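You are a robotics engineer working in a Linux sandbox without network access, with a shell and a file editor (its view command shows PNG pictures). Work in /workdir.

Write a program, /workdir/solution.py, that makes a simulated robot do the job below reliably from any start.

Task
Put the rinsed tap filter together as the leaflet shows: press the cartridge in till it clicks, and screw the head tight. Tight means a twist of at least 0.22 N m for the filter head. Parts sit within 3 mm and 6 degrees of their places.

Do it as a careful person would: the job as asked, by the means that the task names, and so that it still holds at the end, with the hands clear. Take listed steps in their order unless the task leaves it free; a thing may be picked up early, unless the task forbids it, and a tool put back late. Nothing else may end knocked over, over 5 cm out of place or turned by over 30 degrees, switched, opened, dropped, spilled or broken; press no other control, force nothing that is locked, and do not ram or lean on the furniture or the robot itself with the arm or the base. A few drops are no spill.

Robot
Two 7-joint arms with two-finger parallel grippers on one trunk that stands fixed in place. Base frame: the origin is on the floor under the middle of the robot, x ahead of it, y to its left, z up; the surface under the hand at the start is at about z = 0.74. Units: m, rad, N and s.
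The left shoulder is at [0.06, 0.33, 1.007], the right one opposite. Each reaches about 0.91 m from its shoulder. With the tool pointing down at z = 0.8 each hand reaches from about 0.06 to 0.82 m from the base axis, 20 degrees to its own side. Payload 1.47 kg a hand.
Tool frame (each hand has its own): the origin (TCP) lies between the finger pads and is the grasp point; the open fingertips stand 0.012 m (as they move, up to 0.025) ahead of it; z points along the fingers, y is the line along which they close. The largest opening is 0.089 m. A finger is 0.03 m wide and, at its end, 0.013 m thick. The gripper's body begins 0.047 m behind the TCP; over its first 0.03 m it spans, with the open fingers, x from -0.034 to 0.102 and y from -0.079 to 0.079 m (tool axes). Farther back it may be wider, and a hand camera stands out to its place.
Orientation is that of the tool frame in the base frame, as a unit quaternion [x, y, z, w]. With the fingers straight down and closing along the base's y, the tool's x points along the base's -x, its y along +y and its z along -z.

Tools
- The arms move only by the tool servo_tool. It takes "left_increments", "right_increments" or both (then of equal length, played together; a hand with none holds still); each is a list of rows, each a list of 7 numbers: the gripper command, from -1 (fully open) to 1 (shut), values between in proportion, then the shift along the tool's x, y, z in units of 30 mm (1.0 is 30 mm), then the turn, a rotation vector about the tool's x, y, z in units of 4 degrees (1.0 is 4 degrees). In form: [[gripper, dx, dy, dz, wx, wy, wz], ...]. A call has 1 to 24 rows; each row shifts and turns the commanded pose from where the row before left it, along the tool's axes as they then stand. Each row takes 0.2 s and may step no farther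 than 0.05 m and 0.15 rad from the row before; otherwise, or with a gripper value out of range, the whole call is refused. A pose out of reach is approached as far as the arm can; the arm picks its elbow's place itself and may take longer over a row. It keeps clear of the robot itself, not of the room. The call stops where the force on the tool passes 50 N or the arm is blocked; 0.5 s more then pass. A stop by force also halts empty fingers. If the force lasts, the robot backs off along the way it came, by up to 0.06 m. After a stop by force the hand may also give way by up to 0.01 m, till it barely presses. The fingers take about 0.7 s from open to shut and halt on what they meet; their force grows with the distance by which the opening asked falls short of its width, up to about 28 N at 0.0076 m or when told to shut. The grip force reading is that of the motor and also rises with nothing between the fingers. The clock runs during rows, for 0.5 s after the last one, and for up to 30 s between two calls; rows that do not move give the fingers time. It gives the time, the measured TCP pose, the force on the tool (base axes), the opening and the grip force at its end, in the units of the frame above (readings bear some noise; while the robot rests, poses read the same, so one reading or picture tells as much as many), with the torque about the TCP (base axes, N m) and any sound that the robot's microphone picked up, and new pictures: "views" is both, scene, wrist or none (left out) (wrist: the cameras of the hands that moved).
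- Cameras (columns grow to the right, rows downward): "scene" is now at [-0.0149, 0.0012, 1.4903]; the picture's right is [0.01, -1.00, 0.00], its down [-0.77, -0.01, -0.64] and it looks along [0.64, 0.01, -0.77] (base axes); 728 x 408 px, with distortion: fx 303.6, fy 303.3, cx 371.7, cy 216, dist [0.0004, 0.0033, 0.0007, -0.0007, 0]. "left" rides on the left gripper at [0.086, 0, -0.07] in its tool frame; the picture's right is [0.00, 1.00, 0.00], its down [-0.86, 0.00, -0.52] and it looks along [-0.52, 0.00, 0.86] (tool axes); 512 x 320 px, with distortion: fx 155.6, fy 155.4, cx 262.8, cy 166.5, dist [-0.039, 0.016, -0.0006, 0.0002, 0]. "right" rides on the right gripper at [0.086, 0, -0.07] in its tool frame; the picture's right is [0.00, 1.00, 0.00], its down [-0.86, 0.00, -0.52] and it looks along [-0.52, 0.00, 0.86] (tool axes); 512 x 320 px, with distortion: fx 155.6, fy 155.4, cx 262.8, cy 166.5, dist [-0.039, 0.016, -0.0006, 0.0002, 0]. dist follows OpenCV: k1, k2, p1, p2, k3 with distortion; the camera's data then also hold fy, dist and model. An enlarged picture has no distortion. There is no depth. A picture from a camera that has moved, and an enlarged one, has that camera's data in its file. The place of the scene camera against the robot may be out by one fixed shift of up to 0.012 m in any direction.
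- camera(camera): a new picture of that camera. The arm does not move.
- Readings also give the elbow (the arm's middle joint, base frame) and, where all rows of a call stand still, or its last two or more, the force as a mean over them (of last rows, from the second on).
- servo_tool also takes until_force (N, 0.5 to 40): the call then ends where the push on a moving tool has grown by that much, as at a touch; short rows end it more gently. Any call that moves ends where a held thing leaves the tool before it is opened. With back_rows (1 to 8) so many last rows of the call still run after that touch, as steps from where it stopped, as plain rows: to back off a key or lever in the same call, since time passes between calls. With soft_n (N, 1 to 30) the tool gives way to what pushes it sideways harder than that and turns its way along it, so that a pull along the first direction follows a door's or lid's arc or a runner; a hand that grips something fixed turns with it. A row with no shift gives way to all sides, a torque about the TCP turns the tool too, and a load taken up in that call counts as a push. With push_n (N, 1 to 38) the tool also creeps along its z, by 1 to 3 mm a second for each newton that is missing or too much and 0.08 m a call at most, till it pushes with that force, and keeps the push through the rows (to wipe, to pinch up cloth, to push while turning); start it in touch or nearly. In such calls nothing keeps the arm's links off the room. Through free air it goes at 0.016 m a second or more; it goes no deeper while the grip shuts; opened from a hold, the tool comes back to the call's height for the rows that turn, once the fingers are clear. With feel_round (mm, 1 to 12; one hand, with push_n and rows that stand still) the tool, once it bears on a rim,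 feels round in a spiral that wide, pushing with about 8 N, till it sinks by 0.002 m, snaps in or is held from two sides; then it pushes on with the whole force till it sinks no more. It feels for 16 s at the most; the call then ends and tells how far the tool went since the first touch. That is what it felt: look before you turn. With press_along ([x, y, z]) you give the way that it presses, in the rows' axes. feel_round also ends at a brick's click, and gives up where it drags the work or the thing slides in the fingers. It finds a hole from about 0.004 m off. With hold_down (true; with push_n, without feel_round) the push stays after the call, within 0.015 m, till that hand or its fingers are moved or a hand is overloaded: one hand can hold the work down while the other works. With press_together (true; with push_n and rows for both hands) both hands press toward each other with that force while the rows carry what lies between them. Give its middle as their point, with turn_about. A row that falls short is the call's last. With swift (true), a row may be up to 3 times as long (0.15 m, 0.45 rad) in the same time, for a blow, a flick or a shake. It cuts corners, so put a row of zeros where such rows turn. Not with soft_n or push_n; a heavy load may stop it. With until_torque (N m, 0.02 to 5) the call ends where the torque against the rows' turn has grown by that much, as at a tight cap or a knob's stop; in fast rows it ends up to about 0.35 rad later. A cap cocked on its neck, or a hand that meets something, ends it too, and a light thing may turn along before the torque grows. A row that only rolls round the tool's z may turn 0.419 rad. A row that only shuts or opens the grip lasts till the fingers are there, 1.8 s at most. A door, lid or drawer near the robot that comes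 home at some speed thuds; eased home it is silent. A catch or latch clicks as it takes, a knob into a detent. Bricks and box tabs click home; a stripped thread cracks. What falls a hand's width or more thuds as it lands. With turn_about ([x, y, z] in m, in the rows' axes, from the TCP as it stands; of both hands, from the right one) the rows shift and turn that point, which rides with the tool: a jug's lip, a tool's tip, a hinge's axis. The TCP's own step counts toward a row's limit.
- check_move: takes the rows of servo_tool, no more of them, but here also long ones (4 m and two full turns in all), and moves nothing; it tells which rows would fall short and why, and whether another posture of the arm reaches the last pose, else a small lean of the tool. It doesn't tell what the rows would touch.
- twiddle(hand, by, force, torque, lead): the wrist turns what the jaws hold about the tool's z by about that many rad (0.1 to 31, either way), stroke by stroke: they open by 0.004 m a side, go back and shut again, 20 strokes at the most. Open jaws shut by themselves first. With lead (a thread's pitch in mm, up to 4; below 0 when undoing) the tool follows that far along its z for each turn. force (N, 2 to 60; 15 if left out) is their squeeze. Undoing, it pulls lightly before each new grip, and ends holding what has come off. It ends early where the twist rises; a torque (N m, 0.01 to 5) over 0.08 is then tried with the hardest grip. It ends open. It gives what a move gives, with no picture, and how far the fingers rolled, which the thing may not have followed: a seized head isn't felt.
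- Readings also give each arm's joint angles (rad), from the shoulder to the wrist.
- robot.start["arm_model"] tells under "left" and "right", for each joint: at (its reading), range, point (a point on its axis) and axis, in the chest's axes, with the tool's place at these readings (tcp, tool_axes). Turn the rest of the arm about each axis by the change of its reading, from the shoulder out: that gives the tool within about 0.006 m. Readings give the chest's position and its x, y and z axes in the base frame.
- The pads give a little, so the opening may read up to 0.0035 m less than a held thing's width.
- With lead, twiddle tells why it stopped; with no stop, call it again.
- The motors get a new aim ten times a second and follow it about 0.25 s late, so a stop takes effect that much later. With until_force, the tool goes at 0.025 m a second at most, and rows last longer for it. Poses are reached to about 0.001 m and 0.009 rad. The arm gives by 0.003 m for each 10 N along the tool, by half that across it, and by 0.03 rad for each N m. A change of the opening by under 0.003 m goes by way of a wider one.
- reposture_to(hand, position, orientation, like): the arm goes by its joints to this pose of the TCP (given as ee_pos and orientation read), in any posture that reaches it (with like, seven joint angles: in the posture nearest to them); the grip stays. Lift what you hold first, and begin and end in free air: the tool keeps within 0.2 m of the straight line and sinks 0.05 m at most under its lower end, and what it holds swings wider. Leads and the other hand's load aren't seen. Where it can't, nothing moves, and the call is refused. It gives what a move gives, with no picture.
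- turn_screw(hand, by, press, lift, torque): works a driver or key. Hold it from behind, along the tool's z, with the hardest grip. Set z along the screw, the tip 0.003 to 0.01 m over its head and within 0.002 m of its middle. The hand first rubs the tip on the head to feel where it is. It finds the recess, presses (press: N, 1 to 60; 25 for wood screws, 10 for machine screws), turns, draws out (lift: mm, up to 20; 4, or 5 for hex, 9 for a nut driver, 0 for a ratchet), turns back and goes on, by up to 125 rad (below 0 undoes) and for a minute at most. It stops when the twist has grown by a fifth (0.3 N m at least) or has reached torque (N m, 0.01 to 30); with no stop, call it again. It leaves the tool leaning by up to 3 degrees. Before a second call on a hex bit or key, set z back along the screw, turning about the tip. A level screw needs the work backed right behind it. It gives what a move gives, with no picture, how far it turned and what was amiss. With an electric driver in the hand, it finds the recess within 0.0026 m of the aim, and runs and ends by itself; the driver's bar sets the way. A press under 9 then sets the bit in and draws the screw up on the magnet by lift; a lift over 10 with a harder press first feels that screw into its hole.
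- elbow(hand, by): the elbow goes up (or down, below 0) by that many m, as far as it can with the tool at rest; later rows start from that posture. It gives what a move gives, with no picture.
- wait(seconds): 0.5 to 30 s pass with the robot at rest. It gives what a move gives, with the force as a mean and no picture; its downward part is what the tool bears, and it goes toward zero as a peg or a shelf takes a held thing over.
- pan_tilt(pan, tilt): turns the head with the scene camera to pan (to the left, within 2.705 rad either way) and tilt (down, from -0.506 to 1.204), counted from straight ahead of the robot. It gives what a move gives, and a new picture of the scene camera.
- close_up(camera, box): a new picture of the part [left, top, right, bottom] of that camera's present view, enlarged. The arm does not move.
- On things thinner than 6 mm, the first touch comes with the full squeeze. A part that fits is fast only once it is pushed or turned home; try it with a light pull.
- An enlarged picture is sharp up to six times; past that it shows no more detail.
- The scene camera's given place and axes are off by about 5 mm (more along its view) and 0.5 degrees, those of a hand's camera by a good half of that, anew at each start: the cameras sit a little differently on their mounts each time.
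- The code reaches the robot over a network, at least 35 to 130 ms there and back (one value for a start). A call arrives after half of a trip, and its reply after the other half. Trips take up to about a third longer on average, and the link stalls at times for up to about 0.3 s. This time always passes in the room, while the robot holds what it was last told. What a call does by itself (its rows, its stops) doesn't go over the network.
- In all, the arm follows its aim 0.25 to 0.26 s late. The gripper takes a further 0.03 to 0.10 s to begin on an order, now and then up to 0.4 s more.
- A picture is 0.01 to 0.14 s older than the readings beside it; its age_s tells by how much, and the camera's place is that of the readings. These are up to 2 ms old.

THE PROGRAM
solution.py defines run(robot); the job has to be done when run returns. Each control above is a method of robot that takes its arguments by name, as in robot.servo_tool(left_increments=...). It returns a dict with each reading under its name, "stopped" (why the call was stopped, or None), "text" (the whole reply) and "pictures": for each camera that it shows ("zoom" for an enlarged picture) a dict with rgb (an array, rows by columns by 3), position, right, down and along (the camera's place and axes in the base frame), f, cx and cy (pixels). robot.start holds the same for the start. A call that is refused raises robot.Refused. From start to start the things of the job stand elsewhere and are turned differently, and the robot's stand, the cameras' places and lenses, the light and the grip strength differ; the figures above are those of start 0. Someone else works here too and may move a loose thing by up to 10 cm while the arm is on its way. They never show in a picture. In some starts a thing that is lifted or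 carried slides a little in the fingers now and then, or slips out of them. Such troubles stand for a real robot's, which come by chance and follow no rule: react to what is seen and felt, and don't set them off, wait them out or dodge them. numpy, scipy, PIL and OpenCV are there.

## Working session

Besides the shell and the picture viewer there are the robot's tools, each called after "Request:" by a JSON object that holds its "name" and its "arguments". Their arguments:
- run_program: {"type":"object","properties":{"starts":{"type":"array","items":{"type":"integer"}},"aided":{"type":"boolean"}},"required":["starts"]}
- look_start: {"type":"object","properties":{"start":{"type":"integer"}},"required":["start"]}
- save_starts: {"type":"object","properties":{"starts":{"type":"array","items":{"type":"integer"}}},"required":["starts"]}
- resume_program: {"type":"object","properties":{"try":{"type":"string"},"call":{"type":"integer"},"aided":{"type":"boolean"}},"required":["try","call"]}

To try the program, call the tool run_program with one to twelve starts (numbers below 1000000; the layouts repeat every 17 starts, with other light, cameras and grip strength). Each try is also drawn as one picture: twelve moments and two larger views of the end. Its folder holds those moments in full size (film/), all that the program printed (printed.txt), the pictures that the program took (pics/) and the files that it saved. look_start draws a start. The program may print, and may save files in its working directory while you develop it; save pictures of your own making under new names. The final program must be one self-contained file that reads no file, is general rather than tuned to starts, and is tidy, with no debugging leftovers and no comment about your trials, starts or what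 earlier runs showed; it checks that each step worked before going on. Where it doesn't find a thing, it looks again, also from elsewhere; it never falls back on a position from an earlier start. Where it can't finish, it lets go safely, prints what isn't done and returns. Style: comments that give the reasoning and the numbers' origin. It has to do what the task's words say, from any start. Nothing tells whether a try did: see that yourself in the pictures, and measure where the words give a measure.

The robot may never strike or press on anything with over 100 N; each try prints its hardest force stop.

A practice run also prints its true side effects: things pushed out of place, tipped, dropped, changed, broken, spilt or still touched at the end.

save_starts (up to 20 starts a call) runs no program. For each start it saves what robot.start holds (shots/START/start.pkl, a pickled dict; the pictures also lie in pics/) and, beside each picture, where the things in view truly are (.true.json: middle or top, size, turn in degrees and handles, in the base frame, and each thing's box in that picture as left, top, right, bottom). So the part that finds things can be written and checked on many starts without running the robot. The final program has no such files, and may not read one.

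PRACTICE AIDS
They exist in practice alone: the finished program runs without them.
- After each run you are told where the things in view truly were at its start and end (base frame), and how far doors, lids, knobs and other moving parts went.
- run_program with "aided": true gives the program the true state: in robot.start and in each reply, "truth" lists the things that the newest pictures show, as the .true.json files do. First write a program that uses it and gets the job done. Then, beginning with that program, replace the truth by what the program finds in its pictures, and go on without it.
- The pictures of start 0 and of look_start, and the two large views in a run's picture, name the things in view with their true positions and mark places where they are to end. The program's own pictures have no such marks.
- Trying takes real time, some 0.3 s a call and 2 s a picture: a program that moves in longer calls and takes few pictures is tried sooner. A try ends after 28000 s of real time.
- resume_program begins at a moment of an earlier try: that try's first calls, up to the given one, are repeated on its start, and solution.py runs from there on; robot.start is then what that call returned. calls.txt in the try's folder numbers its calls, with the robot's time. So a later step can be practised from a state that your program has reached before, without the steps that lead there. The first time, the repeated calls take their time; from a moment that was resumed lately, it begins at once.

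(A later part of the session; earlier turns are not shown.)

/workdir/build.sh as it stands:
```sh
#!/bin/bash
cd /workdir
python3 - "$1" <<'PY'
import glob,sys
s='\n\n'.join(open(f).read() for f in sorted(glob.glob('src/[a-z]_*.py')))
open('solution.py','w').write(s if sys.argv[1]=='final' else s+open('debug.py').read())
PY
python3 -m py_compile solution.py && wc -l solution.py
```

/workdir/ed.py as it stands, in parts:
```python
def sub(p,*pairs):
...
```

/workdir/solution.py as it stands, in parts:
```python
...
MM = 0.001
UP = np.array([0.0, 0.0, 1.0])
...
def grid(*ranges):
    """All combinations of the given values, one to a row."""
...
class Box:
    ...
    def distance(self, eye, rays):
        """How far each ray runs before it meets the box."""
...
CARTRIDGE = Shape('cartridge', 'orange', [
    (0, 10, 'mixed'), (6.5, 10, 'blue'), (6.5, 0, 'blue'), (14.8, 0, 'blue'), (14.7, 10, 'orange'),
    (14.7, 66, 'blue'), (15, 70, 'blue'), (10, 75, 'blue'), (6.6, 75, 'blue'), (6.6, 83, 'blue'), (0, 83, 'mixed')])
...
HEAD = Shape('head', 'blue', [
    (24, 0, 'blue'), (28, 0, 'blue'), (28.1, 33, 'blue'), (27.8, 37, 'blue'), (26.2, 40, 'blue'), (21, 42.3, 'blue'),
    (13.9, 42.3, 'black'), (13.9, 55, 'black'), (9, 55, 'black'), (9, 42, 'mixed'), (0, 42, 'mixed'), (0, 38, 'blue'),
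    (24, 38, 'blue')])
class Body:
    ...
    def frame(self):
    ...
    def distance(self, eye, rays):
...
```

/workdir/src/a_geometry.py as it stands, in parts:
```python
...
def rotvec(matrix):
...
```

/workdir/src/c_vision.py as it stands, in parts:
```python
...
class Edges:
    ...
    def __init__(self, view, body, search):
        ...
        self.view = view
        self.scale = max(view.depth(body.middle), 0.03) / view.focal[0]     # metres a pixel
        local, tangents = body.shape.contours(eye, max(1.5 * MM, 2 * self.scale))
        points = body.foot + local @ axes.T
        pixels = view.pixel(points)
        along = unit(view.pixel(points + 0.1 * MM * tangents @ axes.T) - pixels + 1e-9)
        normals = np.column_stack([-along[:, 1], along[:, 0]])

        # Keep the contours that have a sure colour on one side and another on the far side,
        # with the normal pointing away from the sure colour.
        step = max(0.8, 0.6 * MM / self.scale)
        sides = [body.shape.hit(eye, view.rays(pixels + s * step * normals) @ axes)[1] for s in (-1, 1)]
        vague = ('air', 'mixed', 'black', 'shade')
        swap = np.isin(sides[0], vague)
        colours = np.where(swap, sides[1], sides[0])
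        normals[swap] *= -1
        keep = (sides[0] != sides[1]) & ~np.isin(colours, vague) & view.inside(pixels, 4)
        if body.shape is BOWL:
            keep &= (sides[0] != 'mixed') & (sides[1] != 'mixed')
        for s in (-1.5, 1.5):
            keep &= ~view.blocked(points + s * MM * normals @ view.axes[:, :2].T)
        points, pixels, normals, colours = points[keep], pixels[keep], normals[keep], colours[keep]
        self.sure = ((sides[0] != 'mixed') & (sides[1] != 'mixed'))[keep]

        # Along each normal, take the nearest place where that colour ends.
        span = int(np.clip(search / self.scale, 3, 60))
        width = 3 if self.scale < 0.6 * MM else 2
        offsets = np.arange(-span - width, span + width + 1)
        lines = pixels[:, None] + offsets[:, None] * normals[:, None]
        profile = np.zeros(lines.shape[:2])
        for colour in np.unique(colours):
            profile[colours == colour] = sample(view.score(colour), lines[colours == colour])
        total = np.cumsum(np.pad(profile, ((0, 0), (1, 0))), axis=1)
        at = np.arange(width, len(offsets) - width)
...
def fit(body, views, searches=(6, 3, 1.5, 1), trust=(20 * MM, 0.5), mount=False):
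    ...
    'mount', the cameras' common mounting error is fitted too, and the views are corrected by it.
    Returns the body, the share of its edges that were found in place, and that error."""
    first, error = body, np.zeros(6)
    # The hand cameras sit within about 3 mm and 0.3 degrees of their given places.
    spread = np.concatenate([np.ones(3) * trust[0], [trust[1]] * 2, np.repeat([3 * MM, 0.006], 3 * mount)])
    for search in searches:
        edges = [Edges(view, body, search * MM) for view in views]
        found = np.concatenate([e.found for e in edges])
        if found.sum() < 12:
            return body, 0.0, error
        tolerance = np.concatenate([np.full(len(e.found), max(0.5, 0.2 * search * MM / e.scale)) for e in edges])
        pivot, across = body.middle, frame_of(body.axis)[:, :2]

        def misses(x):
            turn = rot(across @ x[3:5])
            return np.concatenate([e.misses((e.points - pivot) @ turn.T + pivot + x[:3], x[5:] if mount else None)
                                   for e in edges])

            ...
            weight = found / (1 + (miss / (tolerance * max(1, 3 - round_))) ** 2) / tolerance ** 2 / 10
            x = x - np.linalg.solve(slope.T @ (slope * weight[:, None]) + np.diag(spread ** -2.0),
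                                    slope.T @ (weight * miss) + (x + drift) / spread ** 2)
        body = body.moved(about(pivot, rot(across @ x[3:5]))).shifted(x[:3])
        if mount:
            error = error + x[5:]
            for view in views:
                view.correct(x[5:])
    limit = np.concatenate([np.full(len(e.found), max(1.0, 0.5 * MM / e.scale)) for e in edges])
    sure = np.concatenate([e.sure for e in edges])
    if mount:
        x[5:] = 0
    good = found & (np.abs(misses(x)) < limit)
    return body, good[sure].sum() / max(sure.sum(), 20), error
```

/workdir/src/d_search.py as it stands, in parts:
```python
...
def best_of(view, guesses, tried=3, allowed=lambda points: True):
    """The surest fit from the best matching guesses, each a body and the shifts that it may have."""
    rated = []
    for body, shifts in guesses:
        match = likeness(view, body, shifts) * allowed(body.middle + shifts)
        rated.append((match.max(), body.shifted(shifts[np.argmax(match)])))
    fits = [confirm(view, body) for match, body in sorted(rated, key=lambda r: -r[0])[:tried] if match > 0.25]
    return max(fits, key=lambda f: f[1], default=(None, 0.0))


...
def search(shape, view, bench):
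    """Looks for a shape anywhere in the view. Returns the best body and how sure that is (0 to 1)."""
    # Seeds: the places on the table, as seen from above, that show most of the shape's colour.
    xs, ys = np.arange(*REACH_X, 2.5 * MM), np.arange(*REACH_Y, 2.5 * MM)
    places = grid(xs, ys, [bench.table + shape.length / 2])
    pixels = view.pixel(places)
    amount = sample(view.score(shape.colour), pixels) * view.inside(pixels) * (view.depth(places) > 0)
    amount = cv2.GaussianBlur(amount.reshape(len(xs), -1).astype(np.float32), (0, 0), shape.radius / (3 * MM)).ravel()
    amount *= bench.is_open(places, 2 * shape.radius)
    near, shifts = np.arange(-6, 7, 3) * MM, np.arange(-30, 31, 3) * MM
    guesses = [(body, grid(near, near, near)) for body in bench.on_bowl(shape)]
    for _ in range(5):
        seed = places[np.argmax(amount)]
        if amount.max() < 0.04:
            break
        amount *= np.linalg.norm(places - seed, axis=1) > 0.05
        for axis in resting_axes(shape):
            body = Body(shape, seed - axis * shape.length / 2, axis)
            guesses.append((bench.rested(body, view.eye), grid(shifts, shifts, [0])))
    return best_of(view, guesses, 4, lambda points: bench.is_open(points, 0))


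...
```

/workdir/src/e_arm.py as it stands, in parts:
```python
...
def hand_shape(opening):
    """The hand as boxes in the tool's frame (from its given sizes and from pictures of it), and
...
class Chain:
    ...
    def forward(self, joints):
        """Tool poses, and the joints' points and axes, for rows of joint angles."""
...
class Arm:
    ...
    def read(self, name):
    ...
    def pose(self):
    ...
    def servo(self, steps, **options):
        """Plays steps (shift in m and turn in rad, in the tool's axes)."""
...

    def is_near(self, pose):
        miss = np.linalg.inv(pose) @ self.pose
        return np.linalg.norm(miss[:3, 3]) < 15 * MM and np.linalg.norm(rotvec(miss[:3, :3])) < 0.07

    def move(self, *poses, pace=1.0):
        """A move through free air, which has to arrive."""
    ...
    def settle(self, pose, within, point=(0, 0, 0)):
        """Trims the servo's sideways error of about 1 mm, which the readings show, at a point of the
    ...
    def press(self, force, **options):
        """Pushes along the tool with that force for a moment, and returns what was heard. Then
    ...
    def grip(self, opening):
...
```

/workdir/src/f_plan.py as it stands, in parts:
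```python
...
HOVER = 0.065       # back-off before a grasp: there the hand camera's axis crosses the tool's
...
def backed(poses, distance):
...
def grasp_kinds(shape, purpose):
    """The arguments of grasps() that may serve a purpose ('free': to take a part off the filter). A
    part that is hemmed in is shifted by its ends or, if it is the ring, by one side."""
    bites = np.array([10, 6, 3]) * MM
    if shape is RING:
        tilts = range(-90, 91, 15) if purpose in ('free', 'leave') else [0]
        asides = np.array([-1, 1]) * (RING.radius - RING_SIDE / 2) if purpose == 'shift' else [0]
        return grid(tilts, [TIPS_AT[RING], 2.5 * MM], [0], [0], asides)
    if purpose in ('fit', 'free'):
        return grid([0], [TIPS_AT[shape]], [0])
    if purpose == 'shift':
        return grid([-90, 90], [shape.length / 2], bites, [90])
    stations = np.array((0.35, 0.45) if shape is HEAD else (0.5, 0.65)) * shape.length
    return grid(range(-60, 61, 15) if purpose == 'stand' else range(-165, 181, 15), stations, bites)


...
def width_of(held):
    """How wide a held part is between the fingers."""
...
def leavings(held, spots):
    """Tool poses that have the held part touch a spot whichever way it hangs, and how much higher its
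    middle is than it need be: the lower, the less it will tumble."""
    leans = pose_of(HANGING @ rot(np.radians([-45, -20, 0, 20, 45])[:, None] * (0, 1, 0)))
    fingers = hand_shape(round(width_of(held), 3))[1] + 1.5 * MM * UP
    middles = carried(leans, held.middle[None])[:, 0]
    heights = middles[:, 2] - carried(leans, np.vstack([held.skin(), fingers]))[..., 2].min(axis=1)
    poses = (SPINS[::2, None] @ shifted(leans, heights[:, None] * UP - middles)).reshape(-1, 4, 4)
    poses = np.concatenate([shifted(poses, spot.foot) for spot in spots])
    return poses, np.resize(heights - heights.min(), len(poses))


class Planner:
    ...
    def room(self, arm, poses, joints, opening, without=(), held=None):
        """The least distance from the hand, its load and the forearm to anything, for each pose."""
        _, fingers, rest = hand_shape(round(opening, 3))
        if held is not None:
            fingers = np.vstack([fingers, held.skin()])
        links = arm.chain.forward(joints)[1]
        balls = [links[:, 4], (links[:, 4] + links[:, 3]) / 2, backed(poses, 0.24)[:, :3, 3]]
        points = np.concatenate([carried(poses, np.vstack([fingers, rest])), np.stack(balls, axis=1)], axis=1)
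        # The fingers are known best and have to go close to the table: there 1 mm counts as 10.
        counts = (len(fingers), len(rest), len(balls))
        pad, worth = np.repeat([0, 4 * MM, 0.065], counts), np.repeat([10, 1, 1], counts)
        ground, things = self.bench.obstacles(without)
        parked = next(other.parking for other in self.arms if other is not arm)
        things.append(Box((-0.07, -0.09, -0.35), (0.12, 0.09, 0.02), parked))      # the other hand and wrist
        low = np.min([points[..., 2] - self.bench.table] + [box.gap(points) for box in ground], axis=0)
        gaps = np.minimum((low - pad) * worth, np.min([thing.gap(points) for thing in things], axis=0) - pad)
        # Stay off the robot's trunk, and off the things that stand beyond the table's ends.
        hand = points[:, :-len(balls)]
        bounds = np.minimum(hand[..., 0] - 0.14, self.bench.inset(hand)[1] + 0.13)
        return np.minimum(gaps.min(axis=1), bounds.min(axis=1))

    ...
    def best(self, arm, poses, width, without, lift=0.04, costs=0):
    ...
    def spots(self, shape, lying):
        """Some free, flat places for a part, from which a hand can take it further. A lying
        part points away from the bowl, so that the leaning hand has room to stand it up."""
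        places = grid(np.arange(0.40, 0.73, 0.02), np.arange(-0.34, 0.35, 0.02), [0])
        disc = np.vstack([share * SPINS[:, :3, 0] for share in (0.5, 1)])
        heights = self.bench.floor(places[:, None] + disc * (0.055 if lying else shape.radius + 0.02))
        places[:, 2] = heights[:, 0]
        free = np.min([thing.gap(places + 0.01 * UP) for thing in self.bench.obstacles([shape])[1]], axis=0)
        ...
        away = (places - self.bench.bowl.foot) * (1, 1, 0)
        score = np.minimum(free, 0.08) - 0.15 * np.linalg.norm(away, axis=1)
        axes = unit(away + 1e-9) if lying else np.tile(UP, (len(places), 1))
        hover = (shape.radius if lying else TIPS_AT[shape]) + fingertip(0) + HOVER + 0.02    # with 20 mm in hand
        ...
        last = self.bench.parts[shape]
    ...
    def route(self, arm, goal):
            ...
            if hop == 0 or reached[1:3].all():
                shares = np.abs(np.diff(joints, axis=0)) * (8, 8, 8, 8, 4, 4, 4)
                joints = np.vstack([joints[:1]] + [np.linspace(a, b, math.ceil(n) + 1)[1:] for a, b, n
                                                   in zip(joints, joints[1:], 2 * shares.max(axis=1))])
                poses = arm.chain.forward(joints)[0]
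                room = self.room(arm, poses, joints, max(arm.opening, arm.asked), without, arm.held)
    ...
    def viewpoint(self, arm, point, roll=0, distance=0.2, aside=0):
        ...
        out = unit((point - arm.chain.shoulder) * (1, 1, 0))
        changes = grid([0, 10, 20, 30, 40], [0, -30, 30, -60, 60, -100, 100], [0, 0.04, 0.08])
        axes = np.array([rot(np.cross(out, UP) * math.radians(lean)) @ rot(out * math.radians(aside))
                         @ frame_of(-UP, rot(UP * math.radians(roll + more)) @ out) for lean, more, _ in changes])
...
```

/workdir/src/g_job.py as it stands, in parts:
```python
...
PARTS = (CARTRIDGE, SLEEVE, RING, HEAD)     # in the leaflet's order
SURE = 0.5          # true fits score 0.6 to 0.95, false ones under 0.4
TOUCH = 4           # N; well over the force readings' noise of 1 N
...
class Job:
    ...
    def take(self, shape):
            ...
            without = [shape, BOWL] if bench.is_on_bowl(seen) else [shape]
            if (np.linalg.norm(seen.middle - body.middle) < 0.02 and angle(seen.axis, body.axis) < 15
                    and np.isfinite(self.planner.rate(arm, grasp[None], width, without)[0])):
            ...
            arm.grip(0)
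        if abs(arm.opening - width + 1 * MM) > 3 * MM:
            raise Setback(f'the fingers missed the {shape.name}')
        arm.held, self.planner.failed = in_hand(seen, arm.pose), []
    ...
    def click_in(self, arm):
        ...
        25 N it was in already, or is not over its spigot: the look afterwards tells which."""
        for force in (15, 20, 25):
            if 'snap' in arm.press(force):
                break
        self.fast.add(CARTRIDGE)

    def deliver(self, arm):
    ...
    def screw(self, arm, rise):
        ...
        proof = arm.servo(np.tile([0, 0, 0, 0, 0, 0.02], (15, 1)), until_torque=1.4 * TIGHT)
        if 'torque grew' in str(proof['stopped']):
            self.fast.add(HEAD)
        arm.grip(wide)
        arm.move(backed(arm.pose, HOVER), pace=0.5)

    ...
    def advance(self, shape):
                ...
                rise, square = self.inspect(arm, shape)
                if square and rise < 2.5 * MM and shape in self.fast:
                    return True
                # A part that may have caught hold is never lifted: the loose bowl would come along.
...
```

View /workdir/pics/leaf_all.png

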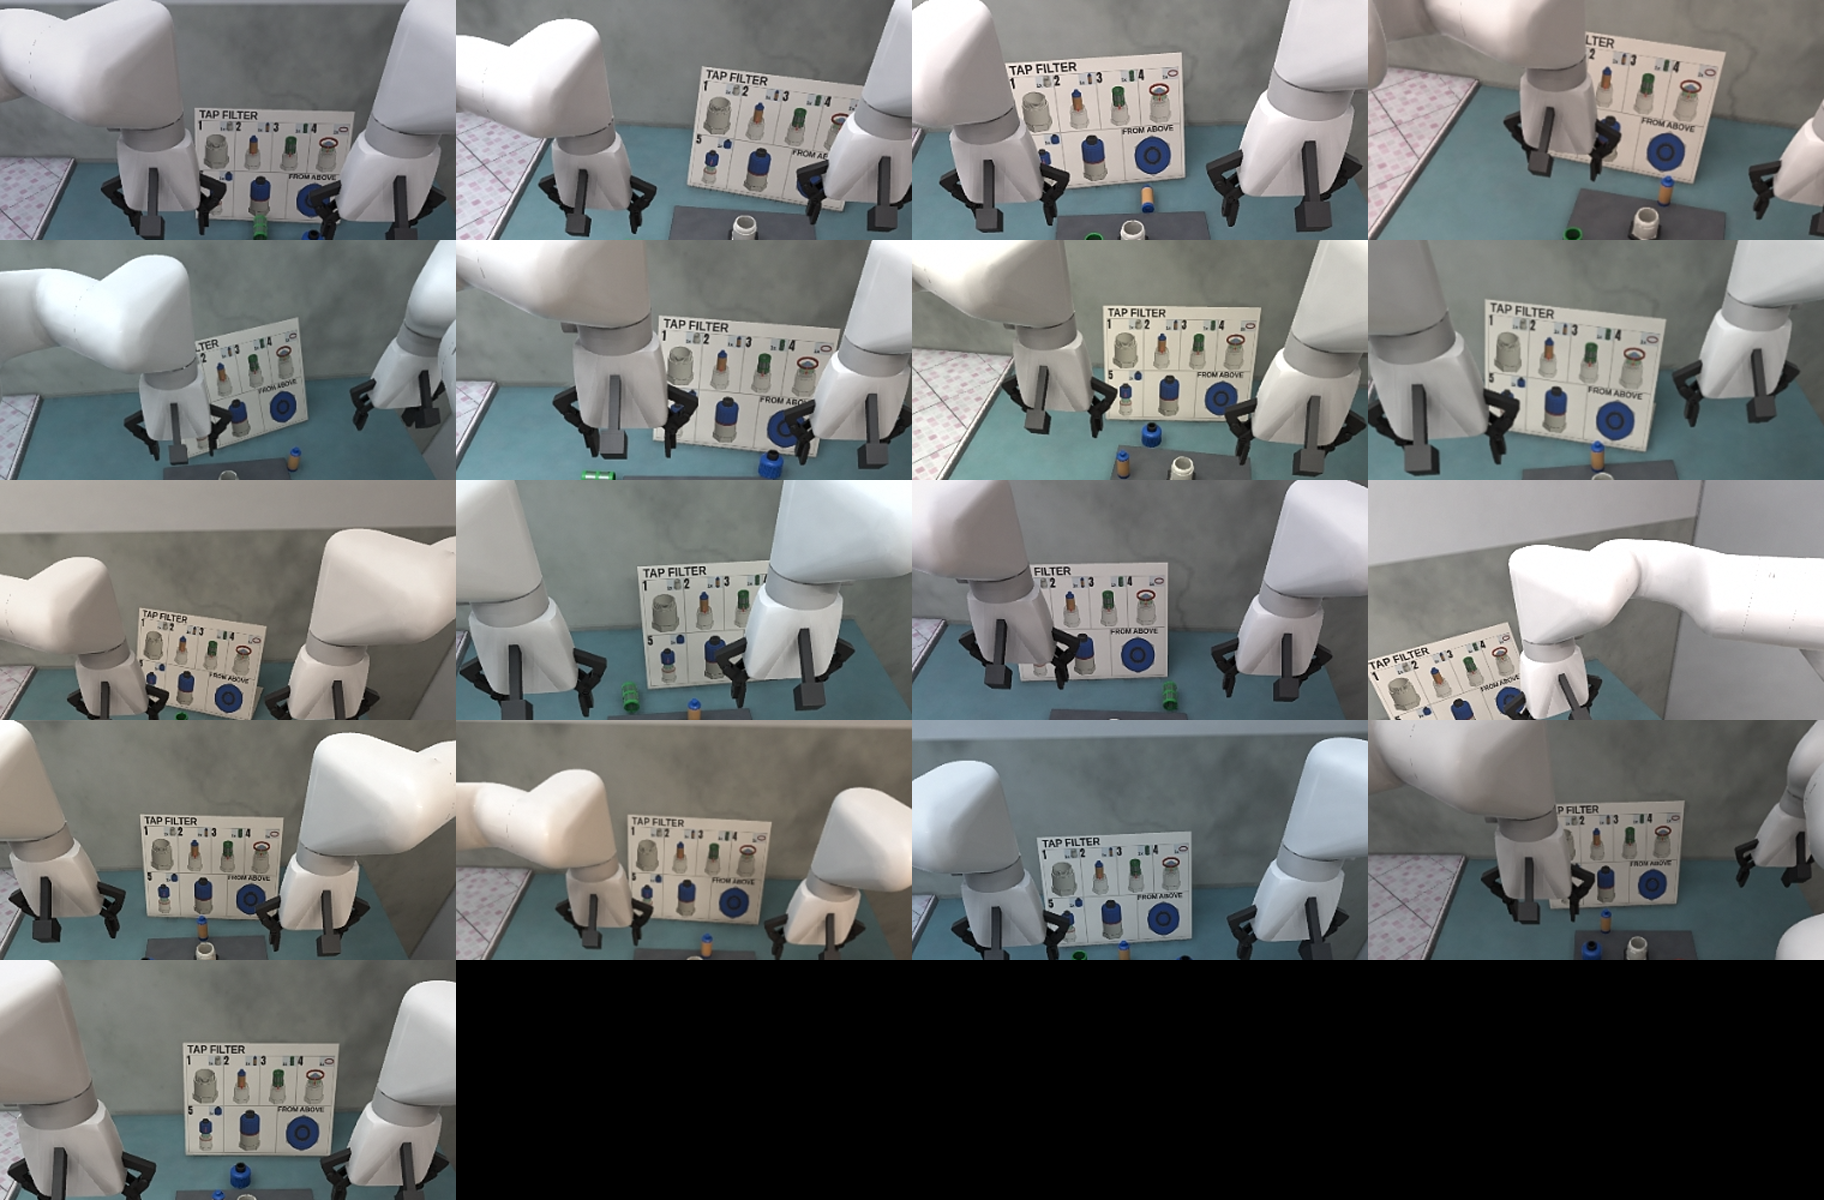

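```bash
cd /workdir; grep -h -E "twiddle|torque grew" runs/039_*/log.txt | cut -c1-260 | head -30; echo; grep -h -E "  press (15|20|25)" runs/03[0-9]_*/log.txt runs/04*/log.txt | awk '{print $4,$5,$6,$7,$8}' | sed 's/z[0-9].*//' | sort | uniq -c; tail -12 runs/039_start204/calls.txt
```

```text
[258 499s]    !! twiddle fingers rolled: 18.169
[258 499s]    !! twiddle stopped: the twist at the wrist rose to the torque asked for
[262 508s]    !! servo_tool stopped in row 5 (right hand): the torque grew by the amount asked; the commanded pose is now the measured one
[254 486s]    !! twiddle fingers rolled: 18.675
[255 506s]    !! twiddle fingers rolled: 0.209
[255 506s]    !! twiddle stopped: the twist at the wrist rose to the torque asked for
[263 514s]    !! servo_tool stopped in row 4 (right hand): the torque grew by the amount asked; the commanded pose is now the measured one
[224 458s]    !! twiddle fingers rolled: 18.85
[225 478s]    !! twiddle fingers rolled: 0.035
[225 478s]    !! twiddle stopped: the twist at the wrist rose to the torque asked for
[229 483s]    !! servo_tool stopped in row 4 (left hand): the torque grew by the amount asked; the commanded pose is now the measured one
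[242 475s]    !! twiddle fingers rolled: 18.85
[243 495s]    !! twiddle fingers rolled: 0.035
[243 495s]    !! twiddle stopped: the twist at the wrist rose to the torque asked for
[247 500s]    !! servo_tool stopped in row 4 (left hand): the torque grew by the amount asked; the commanded pose is now the measured one
[228 444s]    !! twiddle fingers rolled: 18.186
[228 444s]    !! twiddle stopped: the twist at the wrist rose to the torque asked for
[233 454s]    !! servo_tool stopped in row 5 (left hand): the torque grew by the amount asked; the commanded pose is now the measured one
[218 433s]    !! twiddle fingers rolled: 18.675
[219 453s]    !! twiddle fingers rolled: 0.209
[219 453s]    !! twiddle stopped: the twist at the wrist rose to the torque asked for
[223 459s]    !! servo_tool stopped in row 4 (right hand): the torque grew by the amount asked; the commanded pose is now the measured one
[261 456s]    !! twiddle fingers rolled: 18.85
[262 477s]    !! twiddle fingers rolled: 0.035
[262 477s]    !! twiddle stopped: the twist at the wrist rose to the torque asked for
[267 483s]    !! servo_tool stopped in row 4 (left hand): the torque grew by the amount asked; the commanded pose is now the measured one
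[280 530s]    !! twiddle fingers rolled: 18.675
[281 550s]    !! twiddle fingers rolled: 0.209
[281 550s]    !! twiddle stopped: the twist at the wrist rose to the torque asked for
[285 556s]    !! servo_tool stopped in row 4 (right hand): the torque grew by the amount asked; the commanded pose is now the measured one

     59 15 snap 
260 504.6 s servo_tool
261 506.1 s servo_tool
262 507.6 s servo_tool
263 508.5 s servo_tool
264 510.0 s servo_tool
265 512.4 s servo_tool
266 513.5 s wait
267 513.5 s close_up
268 517.1 s servo_tool
269 518.2 s wait
270 518.2 s close_up
271 523.7 s servo_tool
```

```bash
cd /workdir; rm -rf src_bak2; cp -r src src_bak2; python3 - <<'E'
from ed import *
sub('src/c_vision.py',
"""        # Keep the contours that have a sure colour on one side and another on the far side,
        # with the normal pointing away from the sure colour.
""",
"""        # Keep the contours that have a sure colour on one side and another on the far side, with
        # the normal pointing away from the sure colour, and that nothing hides within 1.5 mm.
""",
"""        # Along each normal, take the nearest place where that colour ends.
""",
"""        # Along each normal, take the nearest place where that colour ends: where its score falls
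        # by about a half or more, within the two or three pixels that the camera's blur takes.
""",
"""        if found.sum() < 12:
""",
"""        if found.sum() < 12:    # too few for the five unknowns
""",
"""    limit = np.concatenate([np.full(len(e.found), max(1.0, 0.5 * MM / e.scale)) for e in edges])
""",
"""    # An edge is in place within a pixel, or within the 0.5 mm to which the outlines are known.
    limit = np.concatenate([np.full(len(e.found), max(1.0, 0.5 * MM / e.scale)) for e in edges])
""",
"""        x[5:] = 0
""",
"""        x[5:] = 0       # the views hold that part by now
""")
sub('src/d_search.py',
"""    surroundings does. 1 is a perfect match.\"\"\"""",
"""    surroundings (a 6 mm band) does. 1 is a perfect match.\"\"\"""",
"""    \"\"\"The surest fit from the best matching guesses, each a body and the shifts that it may have.\"\"\"""",
"""    \"\"\"The surest fit from the best matching guesses, each a body and the shifts that it may have.
    Fitting is slow, so it is spent only on those that match by a quarter or more.\"\"\"""",
"""        if amount.max() < 0.04:
""",
"""        if amount.max() < 0.04:     # even the thin ring fills a tenth of its place
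""",
"""    lies round it, and that contrast. A side is (from, to, outward) in the sheet's frame.\"\"\"""",
"""    lies round it, and that contrast. A side is (from, to, outward) in the sheet's frame. The
    search goes from coarse to fine, comparing ever narrower bands (mm) along the sides.\"\"\"""",
"""        drawings have the parts' colours.\"\"\"""",
"""        drawings have the parts' colours and, seen from the robot, cover a widening strip.\"\"\"""",
)
sub('src/e_arm.py',
"""        tool's frame. A step is 0.7 of the error, so as not to overshoot.\"\"\"""",
"""        tool's frame. A step is 0.7 of the error, so as not to overshoot; 0.01 rad is the servo's best.\"\"\"""",
"""    def is_near(self, pose):
""",
"""    def is_near(self, pose):
        \"\"\"Whether the tool is at a pose, to some ten times the servo's error.\"\"\"
""",
"""        \"\"\"Plays steps (shift in m and turn in rad, in the tool's axes).\"\"\"""",
"""        \"\"\"Plays steps (shift in m and turn in rad, in the tool's axes) as rows in the servo's units.\"\"\"""",
)
sub('src/f_plan.py',
"""    \"\"\"Those tool poses that point down within 62 degrees, with the fingers side by side.\"\"\"""",
"""    \"\"\"Those tool poses that point down within 62 degrees (any flatter, the hand meets the table),
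    with the fingers side by side.\"\"\"""",
"""    stations = np.array((0.35, 0.45) if shape is HEAD else (0.5, 0.65)) * shape.length
""",
"""    # Near the middle of its weight, so that it does not pivot; on the head, that is on its wide band.
    stations = np.array((0.35, 0.45) if shape is HEAD else (0.5, 0.65)) * shape.length
""",
"""        links = arm.chain.forward(joints)[1]
        balls = [""",
"""        links = arm.chain.forward(joints)[1]
        # Balls of 65 mm stand for the wrist and the forearm.
        balls = [""",
"""        it is out of reach or hits something.\"\"\"""",
"""        it is out of reach or leaves under 2 mm of room.\"\"\"""",
"""        places = grid(np.arange(0.40, 0.73, 0.02), np.arange(-0.34, 0.35, 0.02), [0])
""",
"""        places = grid(np.arange(0.40, 0.73, 0.02), np.arange(-0.34, 0.35, 0.02), [0])      # between the shoulders
""",
"""        score = np.minimum(free, 0.08) - 0.15 * np.linalg.norm(away, axis=1)
""",
"""        score = np.minimum(free, 0.08) - 0.15 * np.linalg.norm(away, axis=1)    # room for the hand, then nearness
""",
"""                shares = np.abs(np.diff(joints, axis=0)) * (8, 8, 8, 8, 4, 4, 4)
                joints = np.vstack([joints[:1]] + [np.linspace(a, b, math.ceil(n) + 1)[1:] for a, b, n
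                                                   in zip(joints, joints[1:], 2 * shares.max(axis=1))])
""",
"""                # A pose for each 30 mm or so: 1/16 rad of the arm's joints, 1/8 rad of the wrist's.
                counts = (np.abs(np.diff(joints, axis=0)) * (16, 16, 16, 16, 8, 8, 8)).max(axis=1)
                joints = np.vstack([joints[:1]] + [np.linspace(a, b, math.ceil(n) + 1)[1:]
                                                   for a, b, n in zip(joints, joints[1:], counts)])
""",
"""        changes = grid([0, 10, 20, 30, 40], [0, -30, 30, -60, 60, -100, 100], [0, 0.04, 0.08])
""",
"""        # What may be changed: an outward lean, more roll (both in degrees), more distance.
        changes = grid([0, 10, 20, 30, 40], [0, -30, 30, -60, 60, -100, 100], [0, 0.04, 0.08])
""",
"""    fingers = hand_shape(round(width_of(held), 3))[1] + 1.5 * MM * UP
""",
"""    fingers = hand_shape(round(width_of(held), 3))[1] + 1.5 * MM * UP     # so that they do not touch first
""",
)
sub('src/g_job.py',
"SURE = 0.5          # true fits score 0.6 to 0.95, false ones under 0.4",
"SURE = 0.5          # a part counts as seen when half of its outline and colour is where it should be",
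"""        if abs(arm.opening - width + 1 * MM) > 3 * MM:
""",
"""        if abs(arm.opening - width + 1 * MM) > 3 * MM:      # the pads give a little
""",
"""            if (np.linalg.norm(seen.middle - body.middle) < 0.02 and""",
"""            # The grasp follows a small change of place; a large one calls for a new plan.
            if (np.linalg.norm(seen.middle - body.middle) < 0.02 and""",
"""        for force in (15, 20, 25):
            if 'snap' in arm.press(force):
                break
        self.fast.add(CARTRIDGE)
""",
"""        if any('snap' in arm.press(force) for force in (15, 20, 25)):
            print('The cartridge has clicked in.')
        self.fast.add(CARTRIDGE)
""",
"""        \"\"\"Turns the head down from that height over its seat, and tries whether it is tight.\"\"\"""",
"""        \"\"\"Turns the head down from that height over its seat, and tries whether it is tight. The twists
        asked are well over the one needed, since the wrist's readings stray by 0.05 N m.\"\"\"""",
"""        if 'torque grew' in str(proof['stopped']):
            self.fast.add(HEAD)
""",
"""        if 'torque grew' in str(proof['stopped']):
            print(f'The head bears a twist of {abs(arm.read("moment")[2]):.2f} N m.')
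            self.fast.add(HEAD)
""",
"""                if square and rise < 2.5 * MM and shape in self.fast:
""",
"""                if square and rise < 2.5 * MM and shape in self.fast:       # the task allows 3 mm
""",
)
E
./build.sh; awk 'length>120' solution.py | head -5; cat >> solution.py <<'E'
_pp=print
def print(*a,**k):
    _pp(*a,**k)
    if str(a[0]).startswith('The head bears'): builtins.print(*a)
E
```

```text
1714 solution.py
    if t.startswith(('Giving','The filter')): builtins.print(t[:90] if t[0]=='G' else 'OK','; '.join(f"{k.replace('the ','')[:28]} {v[0]}"+(f' x{len(v)}' if len(v)>1 else '') for k,v in _why.items()))
_N={'cartridge':'filter cartridge','sleeve':'mesh sleeve','head':'filter head','ring':'sealing ring','bowl':'filter bowl'}
        if l.startswith('heard') or 'out of reach' in l or (l.startswith('stopped') and 'as much as was asked' not in l) or (control=='twiddle' and l.startswith('fingers')): print(_t(),'   !!',control,l[:200])
_wrap(Job,'spot',lambda s,r,v,sh: print(_t(),'spot',sh.name,r,_s(),_b(s.bench.parts.get(sh)),_err(s.bench.parts.get(sh))))
_wrap(Job,'examine',lambda s,r,arm,b: print(_t(),'examine',arm.side,_s(),_b(r),_err(r),'| from bowl',None if r is None else (r.foot-arm.bowl.at(SEAT[r.shape]))*1000))
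```

Request:
{"name": "run_program", "arguments": {"starts": [240,241,242,243,244,245,246,247], "aided": true}}

```text
start 240: the program ran to its end; ended at 744 s after 341 calls; force stops 0; side effects: none; picture: runs/044_start240/film.png
truly, at the start (base frame, m): mesh sleeve middle [0.567, 0.072, 0.786], turned 73.0 degrees; sealing ring middle [0.56, -0.13, 0.76], turned -90.0 degrees; filter cartridge middle [0.76, -0.051, 0.755], turned -91.0 degrees; filter head middle [0.469, -0.011, 0.773], turned 66.0 degrees; filter bowl middle [0.605, -0.01, 0.782], turned -90.0 degrees; steel plate middle [0.605, -0.01, 0.751], turned -90.0 degrees
truly, at the end (base frame, m): mesh sleeve middle [0.604, -0.01, 0.792], turned 60.0 degrees; sealing ring middle [0.605, -0.011, 0.802], turned -40.0 degrees; filter cartridge middle [0.605, -0.01, 0.798], turned 36.0 degrees; filter head middle [0.605, -0.01, 0.832], turned 30.0 degrees
The head bears a twist of 0.01 N m.
OK

start 241: the program ran to its end; ended at 430 s after 213 calls; force stops 0; side effects: none; picture: runs/044_start241/film.png
truly, at the start (base frame, m): mesh sleeve middle [0.462, 0.182, 0.786], turned 161.0 degrees; sealing ring middle [0.51, -0.08, 0.76], turned -90.0 degrees; filter cartridge middle [0.661, 0.01, 0.791], turned 138.0 degrees; filter head middle [0.416, -0.039, 0.768], turned -60.0 degrees; filter bowl middle [0.555, 0.04, 0.782], turned -90.0 degrees; steel plate middle [0.555, 0.04, 0.751], turned -90.0 degrees
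truly, at the end (base frame, m): mesh sleeve middle [0.556, 0.039, 0.792], turned 141.0 degrees; sealing ring middle [0.555, 0.04, 0.802], turned -70.0 degrees; filter cartridge middle [0.555, 0.04, 0.798], turned 128.0 degrees; filter head middle [0.555, 0.04, 0.832], turned -78.0 degrees
The head bears a twist of 0.02 N m.
OK

start 242: the program ran to its end; ended at 433 s after 219 calls; force stops 0; side effects: none; picture: runs/044_start242/film.png
truly, at the start (base frame, m): mesh sleeve middle [0.364, 0.027, 0.776], turned 28.0 degrees; sealing ring middle [0.46, -0.18, 0.76], turned -90.0 degrees; filter cartridge middle [0.578, -0.255, 0.781], turned 66.0 degrees; filter head middle [0.366, -0.205, 0.773], turned -61.0 degrees; filter bowl middle [0.505, -0.06, 0.782], turned -90.0 degrees; steel plate middle [0.505, -0.06, 0.751], turned -90.0 degrees; tap filter leaflet middle [0.802, -0.122, 0.873], turned -73.0 degrees
truly, at the end (base frame, m): mesh sleeve middle [0.506, -0.06, 0.792], turned 32.0 degrees; sealing ring middle [0.504, -0.06, 0.802], turned -92.0 degrees; filter cartridge middle [0.505, -0.06, 0.798], turned 80.0 degrees; filter head middle [0.505, -0.06, 0.832], turned -44.0 degrees
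The head bears a twist of 0.00 N m.
OK

start 243: the program ran to its end; ended at 513 s after 250 calls; force stops 0; side effects: none; picture: runs/044_start243/film.png
truly, at the start (base frame, m): mesh sleeve middle [0.642, 0.224, 0.759], turned 177.0 degrees; sealing ring middle [0.51, -0.13, 0.76], turned -90.0 degrees; filter cartridge middle [0.511, -0.246, 0.755], turned -2.0 degrees; filter head middle [0.689, -0.186, 0.773], turned 32.0 degrees; filter bowl middle [0.555, -0.01, 0.782], turned -90.0 degrees; steel plate middle [0.555, -0.01, 0.751], turned -90.0 degrees
truly, at the end (base frame, m): mesh sleeve middle [0.555, -0.009, 0.792], turned -58.0 degrees; sealing ring middle [0.555, -0.01, 0.802], turned -74.0 degrees; filter cartridge middle [0.555, -0.01, 0.798], turned 114.0 degrees; filter head middle [0.555, -0.01, 0.832], turned -78.0 degrees
The head bears a twist of 0.02 N m.
OK

start 244: the program ran to its end; ended at 556 s after 274 calls; force stops 0; side effects: none; picture: runs/044_start244/film.png
truly, at the start (base frame, m): mesh sleeve middle [0.44, -0.1, 0.759], turned 95.0 degrees; sealing ring middle [0.56, -0.13, 0.76], turned -90.0 degrees; filter cartridge middle [0.605, 0.138, 0.791], turned 91.0 degrees; filter head middle [0.753, 0.083, 0.768], turned 169.0 degrees; filter bowl middle [0.605, -0.01, 0.782], turned -90.0 degrees; steel plate middle [0.605, -0.01, 0.751], turned -90.0 degrees
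truly, at the end (base frame, m): mesh sleeve middle [0.606, -0.01, 0.792], turned 96.0 degrees; sealing ring middle [0.606, -0.009, 0.802], turned -160.0 degrees; filter cartridge middle [0.605, -0.01, 0.798], turned 83.0 degrees; filter head middle [0.605, -0.01, 0.832], turned 99.0 degrees
The head bears a twist of 0.09 N m.
OK fingers missed sleeve 111

start 245: the program ran to its end; ended at 429 s after 211 calls; force stops 0; side effects: none; picture: runs/044_start245/film.png
truly, at the start (base frame, m): mesh sleeve middle [0.42, -0.106, 0.776], turned -42.0 degrees; sealing ring middle [0.51, -0.18, 0.76], turned -90.0 degrees; filter cartridge middle [0.651, -0.057, 0.791], turned 34.0 degrees; filter head middle [0.488, 0.044, 0.778], turned 68.0 degrees; filter bowl middle [0.555, -0.06, 0.782], turned -90.0 degrees; steel plate middle [0.555, -0.06, 0.751], turned -90.0 degrees
truly, at the end (base frame, m): mesh sleeve middle [0.555, -0.06, 0.792], turned -34.0 degrees; sealing ring middle [0.555, -0.06, 0.802], turned -98.0 degrees; filter cartridge middle [0.555, -0.06, 0.798], turned 28.0 degrees; filter head middle [0.555, -0.06, 0.832], turned 50.0 degrees
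The head bears a twist of 0.09 N m.
OK

start 246: the program ran to its end; ended at 469 s after 230 calls; force stops 0; side effects: none; picture: runs/044_start246/film.png
truly, at the start (base frame, m): mesh sleeve middle [0.703, 0.104, 0.786], turned 164.0 degrees; sealing ring middle [0.56, -0.03, 0.76], turned -90.0 degrees; filter cartridge middle [0.553, -0.119, 0.781], turned 12.0 degrees; filter head middle [0.69, 0.033, 0.778], turned 86.0 degrees; filter bowl middle [0.605, 0.09, 0.782], turned -90.0 degrees; steel plate middle [0.605, 0.09, 0.751], turned -90.0 degrees
truly, at the end (base frame, m): mesh sleeve middle [0.605, 0.09, 0.792], turned -123.0 degrees; sealing ring middle [0.605, 0.091, 0.802], turned -94.0 degrees; filter cartridge middle [0.605, 0.09, 0.798], turned 42.0 degrees; filter head middle [0.605, 0.09, 0.832], turned 77.0 degrees
The head bears a twist of 0.05 N m.
OK

start 247: the program ran to its end; ended at 448 s after 223 calls; force stops 0; side effects: none; picture: runs/044_start247/film.png
truly, at the start (base frame, m): mesh sleeve middle [0.717, 0.062, 0.759], turned -85.0 degrees; sealing ring middle [0.51, -0.18, 0.76], turned -90.0 degrees; filter cartridge middle [0.619, -0.092, 0.791], turned 13.0 degrees; filter head middle [0.468, -0.079, 0.778], turned -158.0 degrees; filter bowl middle [0.555, -0.06, 0.782], turned -90.0 degrees; steel plate middle [0.555, -0.06, 0.751], turned -90.0 degrees
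truly, at the end (base frame, m): mesh sleeve middle [0.555, -0.06, 0.792], turned -122.0 degrees; sealing ring middle [0.555, -0.061, 0.802], turned -159.0 degrees; filter cartridge middle [0.555, -0.06, 0.798], turned 35.0 degrees; filter head middle [0.555, -0.06, 0.832], turned 162.0 degrees
The head bears a twist of 0.09 N m.
OK
```

```bash
cd /workdir; cat resume.py; tail -8 runs/044_start245/log.txt | cut -c1-250; tail -16 runs/044_start245/calls.txt; grep -n -B8 -A6 "missed" runs/044_start244/log.txt | cut -c1-220
```

```text
import sys,pickle,base64,glob,os
run,call,probe=sys.argv[1],int(sys.argv[2]),sys.argv[3]
S=pickle.load(open(glob.glob(f'runs/{run}*/states.pkl')[0],'rb'))
key=max(k for k in S if k<=call); print('state',key,'of',sorted(S))
os.system('./build.sh')
open('solution.py','a').write(f"\nRESUME=({base64.b64encode(S[key])!r},{call})\n"+open(probe).read())
[198 406s]    !! twiddle fingers rolled: 0.035
[198 406s]    !! twiddle stopped: the twist at the wrist rose to the torque asked for
[200 408s]   settle miss[-0.2  0.3  0.4] rot[ 0.  -0.3 -0. ] F[0.4 0.  0.7]
[202 412s]    !! servo_tool stopped in row 6 (left hand): the torque grew by the amount asked; the commanded pose is now the measured one
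The head bears a twist of 0.09 N m.
[210 422s] INSPECT left [0.93, 0.93, 0.92, 0.92] rise -0.7 square True head mid[554.1 -59.8 829.5] tilt0.8  ERR[-0.9  0.2 -2.5] truetilt 0 top off [0.2 0. ]
The filter is together, with the cartridge pressed home and the head tight.
[211 429s] END
196 323.9 s servo_tool
197 385.5 s twiddle
198 405.6 s twiddle
199 407.0 s servo_tool
200 407.9 s servo_tool
201 409.6 s servo_tool
202 411.5 s servo_tool
203 412.4 s servo_tool
204 413.8 s servo_tool
205 416.4 s servo_tool
206 417.5 s wait
207 417.5 s close_up
208 421.2 s servo_tool
209 422.2 s wait
210 422.3 s close_up
211 429.0 s servo_tool
43-[98 187s] spot sleeve True [0.63] sleeve mid[538.8  98.1 785. ] tilt0.5  ERR[-1.2  0.1 -1. ] truetilt 0
44-[98 187s] spot ring True [0.68] ring mid[ 559.9 -131.7  760.4] tilt3.9  ERR[-0.1 -1.7  0.4] truetilt 0
45-[98 187s] spot head True [0.92] head mid[752.6  83.4 767.1] tilt1.5  ERR[-0.4  0.4 -0.9] truetilt 0
46-[98 187s] GRASP sleeve left [538.6  97.8 834.4] lean 0 q[ 0.5  0.4  0.   2.  -0.   0.8  0.1]
47-[102 194s] examine left [0.86] sleeve mid[540.5  98.9 785.3] tilt0.1  ERR[ 0.5  0.9 -0.7] truetilt 0 | from bowl [-64.6 107.8  -5.4]
48-[104 197s]   feel False z838.1 miss[-0.5  2.3  0.4] rot[ 0.3 -0.1  0.1] F[ 0.1 -0.4 -1.6]
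49-[109 201s]   settle miss[ 0.1 -0.3 -0.8] rot[0.4 0.3 0.1] F[0.2 0.3 0.5]
50-[110 202s]   feel False z835.1 miss[0.5 0.1 0.4] rot[-0.  -0.2  0.1] F[ 0.5 -0.5 -0.3]
51:Trying again: the fingers missed the sleeve.
52-[115 209s] spot sleeve True [-0.03, 0.63, 0.61, 0.67, 0.67] sleeve mid[616.1  69.9 771.4] tilt95.5  ERR[ 13.1   1.9 -14.6] truetilt 0
53-[115 209s] spot ring True [0.69] ring mid[ 560.1 -131.8  760.3] tilt3.7  ERR[ 0.1 -1.8  0.3] truetilt 0
54-[115 209s] spot head True [0.92] head mid[752.7  83.5 767. ] tilt1.3  ERR[-0.3  0.5 -1. ] truetilt 0
55-[115 209s] GRASP sleeve right [591.4  71.9 788.4] lean 42 q[ 0.8  0.7  0.   1.7 -1.2  0.6  1.5]
56-[120 225s] examine right [0.23, 0.86, 0.22, 0.13, 0.31] sleeve mid[604.1  67.2 785.8] tilt0.3  ERR[ 1.1 -0.8 -0.2] truetilt 0 | from bowl [-1.1 77.8 -5.1]
57-[120 225s] GRASP sleeve left [604.2  67.  835.1] lean 0 q[ 0.5  0.6  0.   1.6 -0.   0.9 -0.5]
```

```bash
cd /workdir; cat > p16.py <<'E'
def probe(job):
    arm=job.arms[1]
    g=backed(arm.pose,-HOVER)
    arm.move(g,pace=0.3); arm.settle(g,0.7*MM); arm.grip(0)
    p0=arm.pose
    def show(tag,r):
        t={x['name']:x.get('yaw') for x in r.get('truth',[]) if x['name'] in('filter head','filter bowl')}
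        builtins.print(tag,'roll deg %.2f'%np.degrees(rotvec(p0[:3,:3].T@arm.pose[:3,:3])[2]),'Mz %.2f'%arm.read('moment')[2],t,r['stopped'])
    show('rest',arm.servo(np.zeros((3,6)),views='wrist'))
    for i in range(16):
        r=arm.servo([[0,0,0,0,0,0.01],[0]*6,[0]*6],views='wrist'); show(i,r)
        if abs(arm.read('moment')[2])>0.6: break
E
python3 resume.py 044_start245 205 p16.py
```

```text
1714 solution.py
state 204 of [39, 42, 51, 52, 55, 66, 72, 74, 86, 87, 90, 104, 110, 112, 125, 126, 129, 146, 152, 154, 165, 166, 169, 185, 191, 204]
```

Request:
{"name": "resume_program", "arguments": {"try": "044_start245", "call": 205, "aided": true}}

```text
start 245: the program ran to its end; ended at 437 s after 19 calls; force stops 0; side effects: none; picture: runs/045_start245/film.png
truly, at the start (base frame, m): mesh sleeve middle [0.42, -0.106, 0.776], turned -42.0 degrees; sealing ring middle [0.51, -0.18, 0.76], turned -90.0 degrees; filter cartridge middle [0.651, -0.057, 0.791], turned 34.0 degrees; filter head middle [0.488, 0.044, 0.778], turned 68.0 degrees; filter bowl middle [0.555, -0.06, 0.782], turned -90.0 degrees; steel plate middle [0.555, -0.06, 0.751], turned -90.0 degrees
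truly, at the end (base frame, m): sealing ring middle [0.555, -0.06, 0.802], turned -99.0 degrees; filter head middle [0.555, -0.06, 0.832], turned 50.0 degrees; filter bowl middle [0.555, -0.06, 0.782], turned -92.0 degrees; steel plate middle [0.555, -0.06, 0.751], turned -90.0 degrees; tap filter leaflet middle [0.854, -0.008, 0.873], turned -107.0 degrees
rest roll deg 0.00 Mz 0.03 {'filter head': 50.0, 'filter bowl': -91.0} None
0 roll deg 0.46 Mz -0.02 {'filter head': 50.0, 'filter bowl': -91.0} None
1 roll deg 1.04 Mz 0.00 {'filter head': 50.0, 'filter bowl': -92.0} stopped in row 3 (left hand): the held thing left the tool; the commanded pose is now the measured one
2 roll deg 1.49 Mz -0.03 {'filter head': 50.0, 'filter bowl': -92.0} None
3 roll deg 1.96 Mz -0.02 {'filter head': 50.0, 'filter bowl': -92.0} None
4 roll deg 2.53 Mz 0.04 {'filter head': 50.0, 'filter bowl': -92.0} None
5 roll deg 3.34 Mz -0.06 {'filter head': 50.0, 'filter bowl': -92.0} None
6 roll deg 3.91 Mz -0.01 {'filter head': 50.0, 'filter bowl': -92.0} None
7 roll deg 4.38 Mz 0.01 {'filter head': 50.0, 'filter bowl': -92.0} None
8 roll deg 4.83 Mz 0.03 {'filter head': 50.0, 'filter bowl': -92.0} None
9 roll deg 5.40 Mz 0.00 {'filter head': 50.0, 'filter bowl': -92.0} None
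10 roll deg 6.21 Mz 0.02 {'filter head': 50.0, 'filter bowl': -92.0} None
11 roll deg 6.67 Mz 0.01 {'filter head': 50.0, 'filter bowl': -92.0} None
12 roll deg 7.13 Mz 0.03 {'filter head': 50.0, 'filter bowl': -92.0} None
13 roll deg 7.71 Mz 0.00 {'filter head': 50.0, 'filter bowl': -92.0} None
14 roll deg 8.16 Mz 0.00 {'filter head': 50.0, 'filter bowl': -92.0} None
15 roll deg 8.97 Mz 0.02 {'filter head': 50.0, 'filter bowl': -92.0} None
```

```bash
cd /workdir; sed -i "s/    p0=arm.pose/    p0=arm.pose; builtins.print(p0[:3,3],arm.opening,arm.read('grip_force'))/" p16.py; python3 resume.py 044_start245 204 p16.py
```

```text
1714 solution.py
state 204 of [39, 42, 51, 52, 55, 66, 72, 74, 86, 87, 90, 104, 110, 112, 125, 126, 129, 146, 152, 154, 165, 166, 169, 185, 191, 204]
```

Request:
{"name": "resume_program", "arguments": {"try": "044_start245", "call": 204, "aided": true}}

```text
start 245: the program ran to its end; ended at 430 s after 15 calls; force stops 0; side effects: filter head is still touched; picture: runs/046_start245/film.png
truly, at the start (base frame, m): mesh sleeve middle [0.42, -0.106, 0.776], turned -42.0 degrees; sealing ring middle [0.51, -0.18, 0.76], turned -90.0 degrees; filter cartridge middle [0.651, -0.057, 0.791], turned 34.0 degrees; filter head middle [0.488, 0.044, 0.778], turned 68.0 degrees; filter bowl middle [0.555, -0.06, 0.782], turned -90.0 degrees; steel plate middle [0.555, -0.06, 0.751], turned -90.0 degrees
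truly, at the end (base frame, m): sealing ring middle [0.555, -0.06, 0.802], turned -100.0 degrees; filter head middle [0.555, -0.06, 0.832], turned 48.0 degrees; filter bowl middle [0.555, -0.06, 0.782], turned -92.0 degrees; steel plate middle [0.555, -0.06, 0.751], turned -90.0 degrees; tap filter leaflet middle [0.854, -0.008, 0.873], turned -107.0 degrees
[ 0.6 -0.1  0.8] 0.056 23.0
rest roll deg 0.00 Mz -0.01 {'filter head': 50.0, 'filter bowl': -91.0} None
0 roll deg 0.41 Mz 0.06 {'filter head': 50.0, 'filter bowl': -92.0} None
1 roll deg 1.13 Mz 0.17 {'filter head': 50.0, 'filter bowl': -92.0} None
2 roll deg 1.38 Mz 0.23 {'filter head': 49.0, 'filter bowl': -92.0} None
3 roll deg 1.90 Mz 0.25 {'filter head': 49.0, 'filter bowl': -92.0} None
4 roll deg 2.41 Mz 0.29 {'filter head': 49.0, 'filter bowl': -92.0} None
5 roll deg 2.66 Mz 0.39 {'filter head': 49.0, 'filter bowl': -92.0} None
6 roll deg 3.28 Mz 0.50 {'filter head': 49.0, 'filter bowl': -92.0} None
7 roll deg 3.79 Mz 0.51 {'filter head': 49.0, 'filter bowl': -92.0} None
8 roll deg 4.46 Mz 0.55 {'filter head': 49.0, 'filter bowl': -92.0} None
9 roll deg 5.07 Mz 0.50 {'filter head': 49.0, 'filter bowl': -92.0} None
10 roll deg 5.59 Mz 0.63 {'filter head': 48.0, 'filter bowl': -92.0} None
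```

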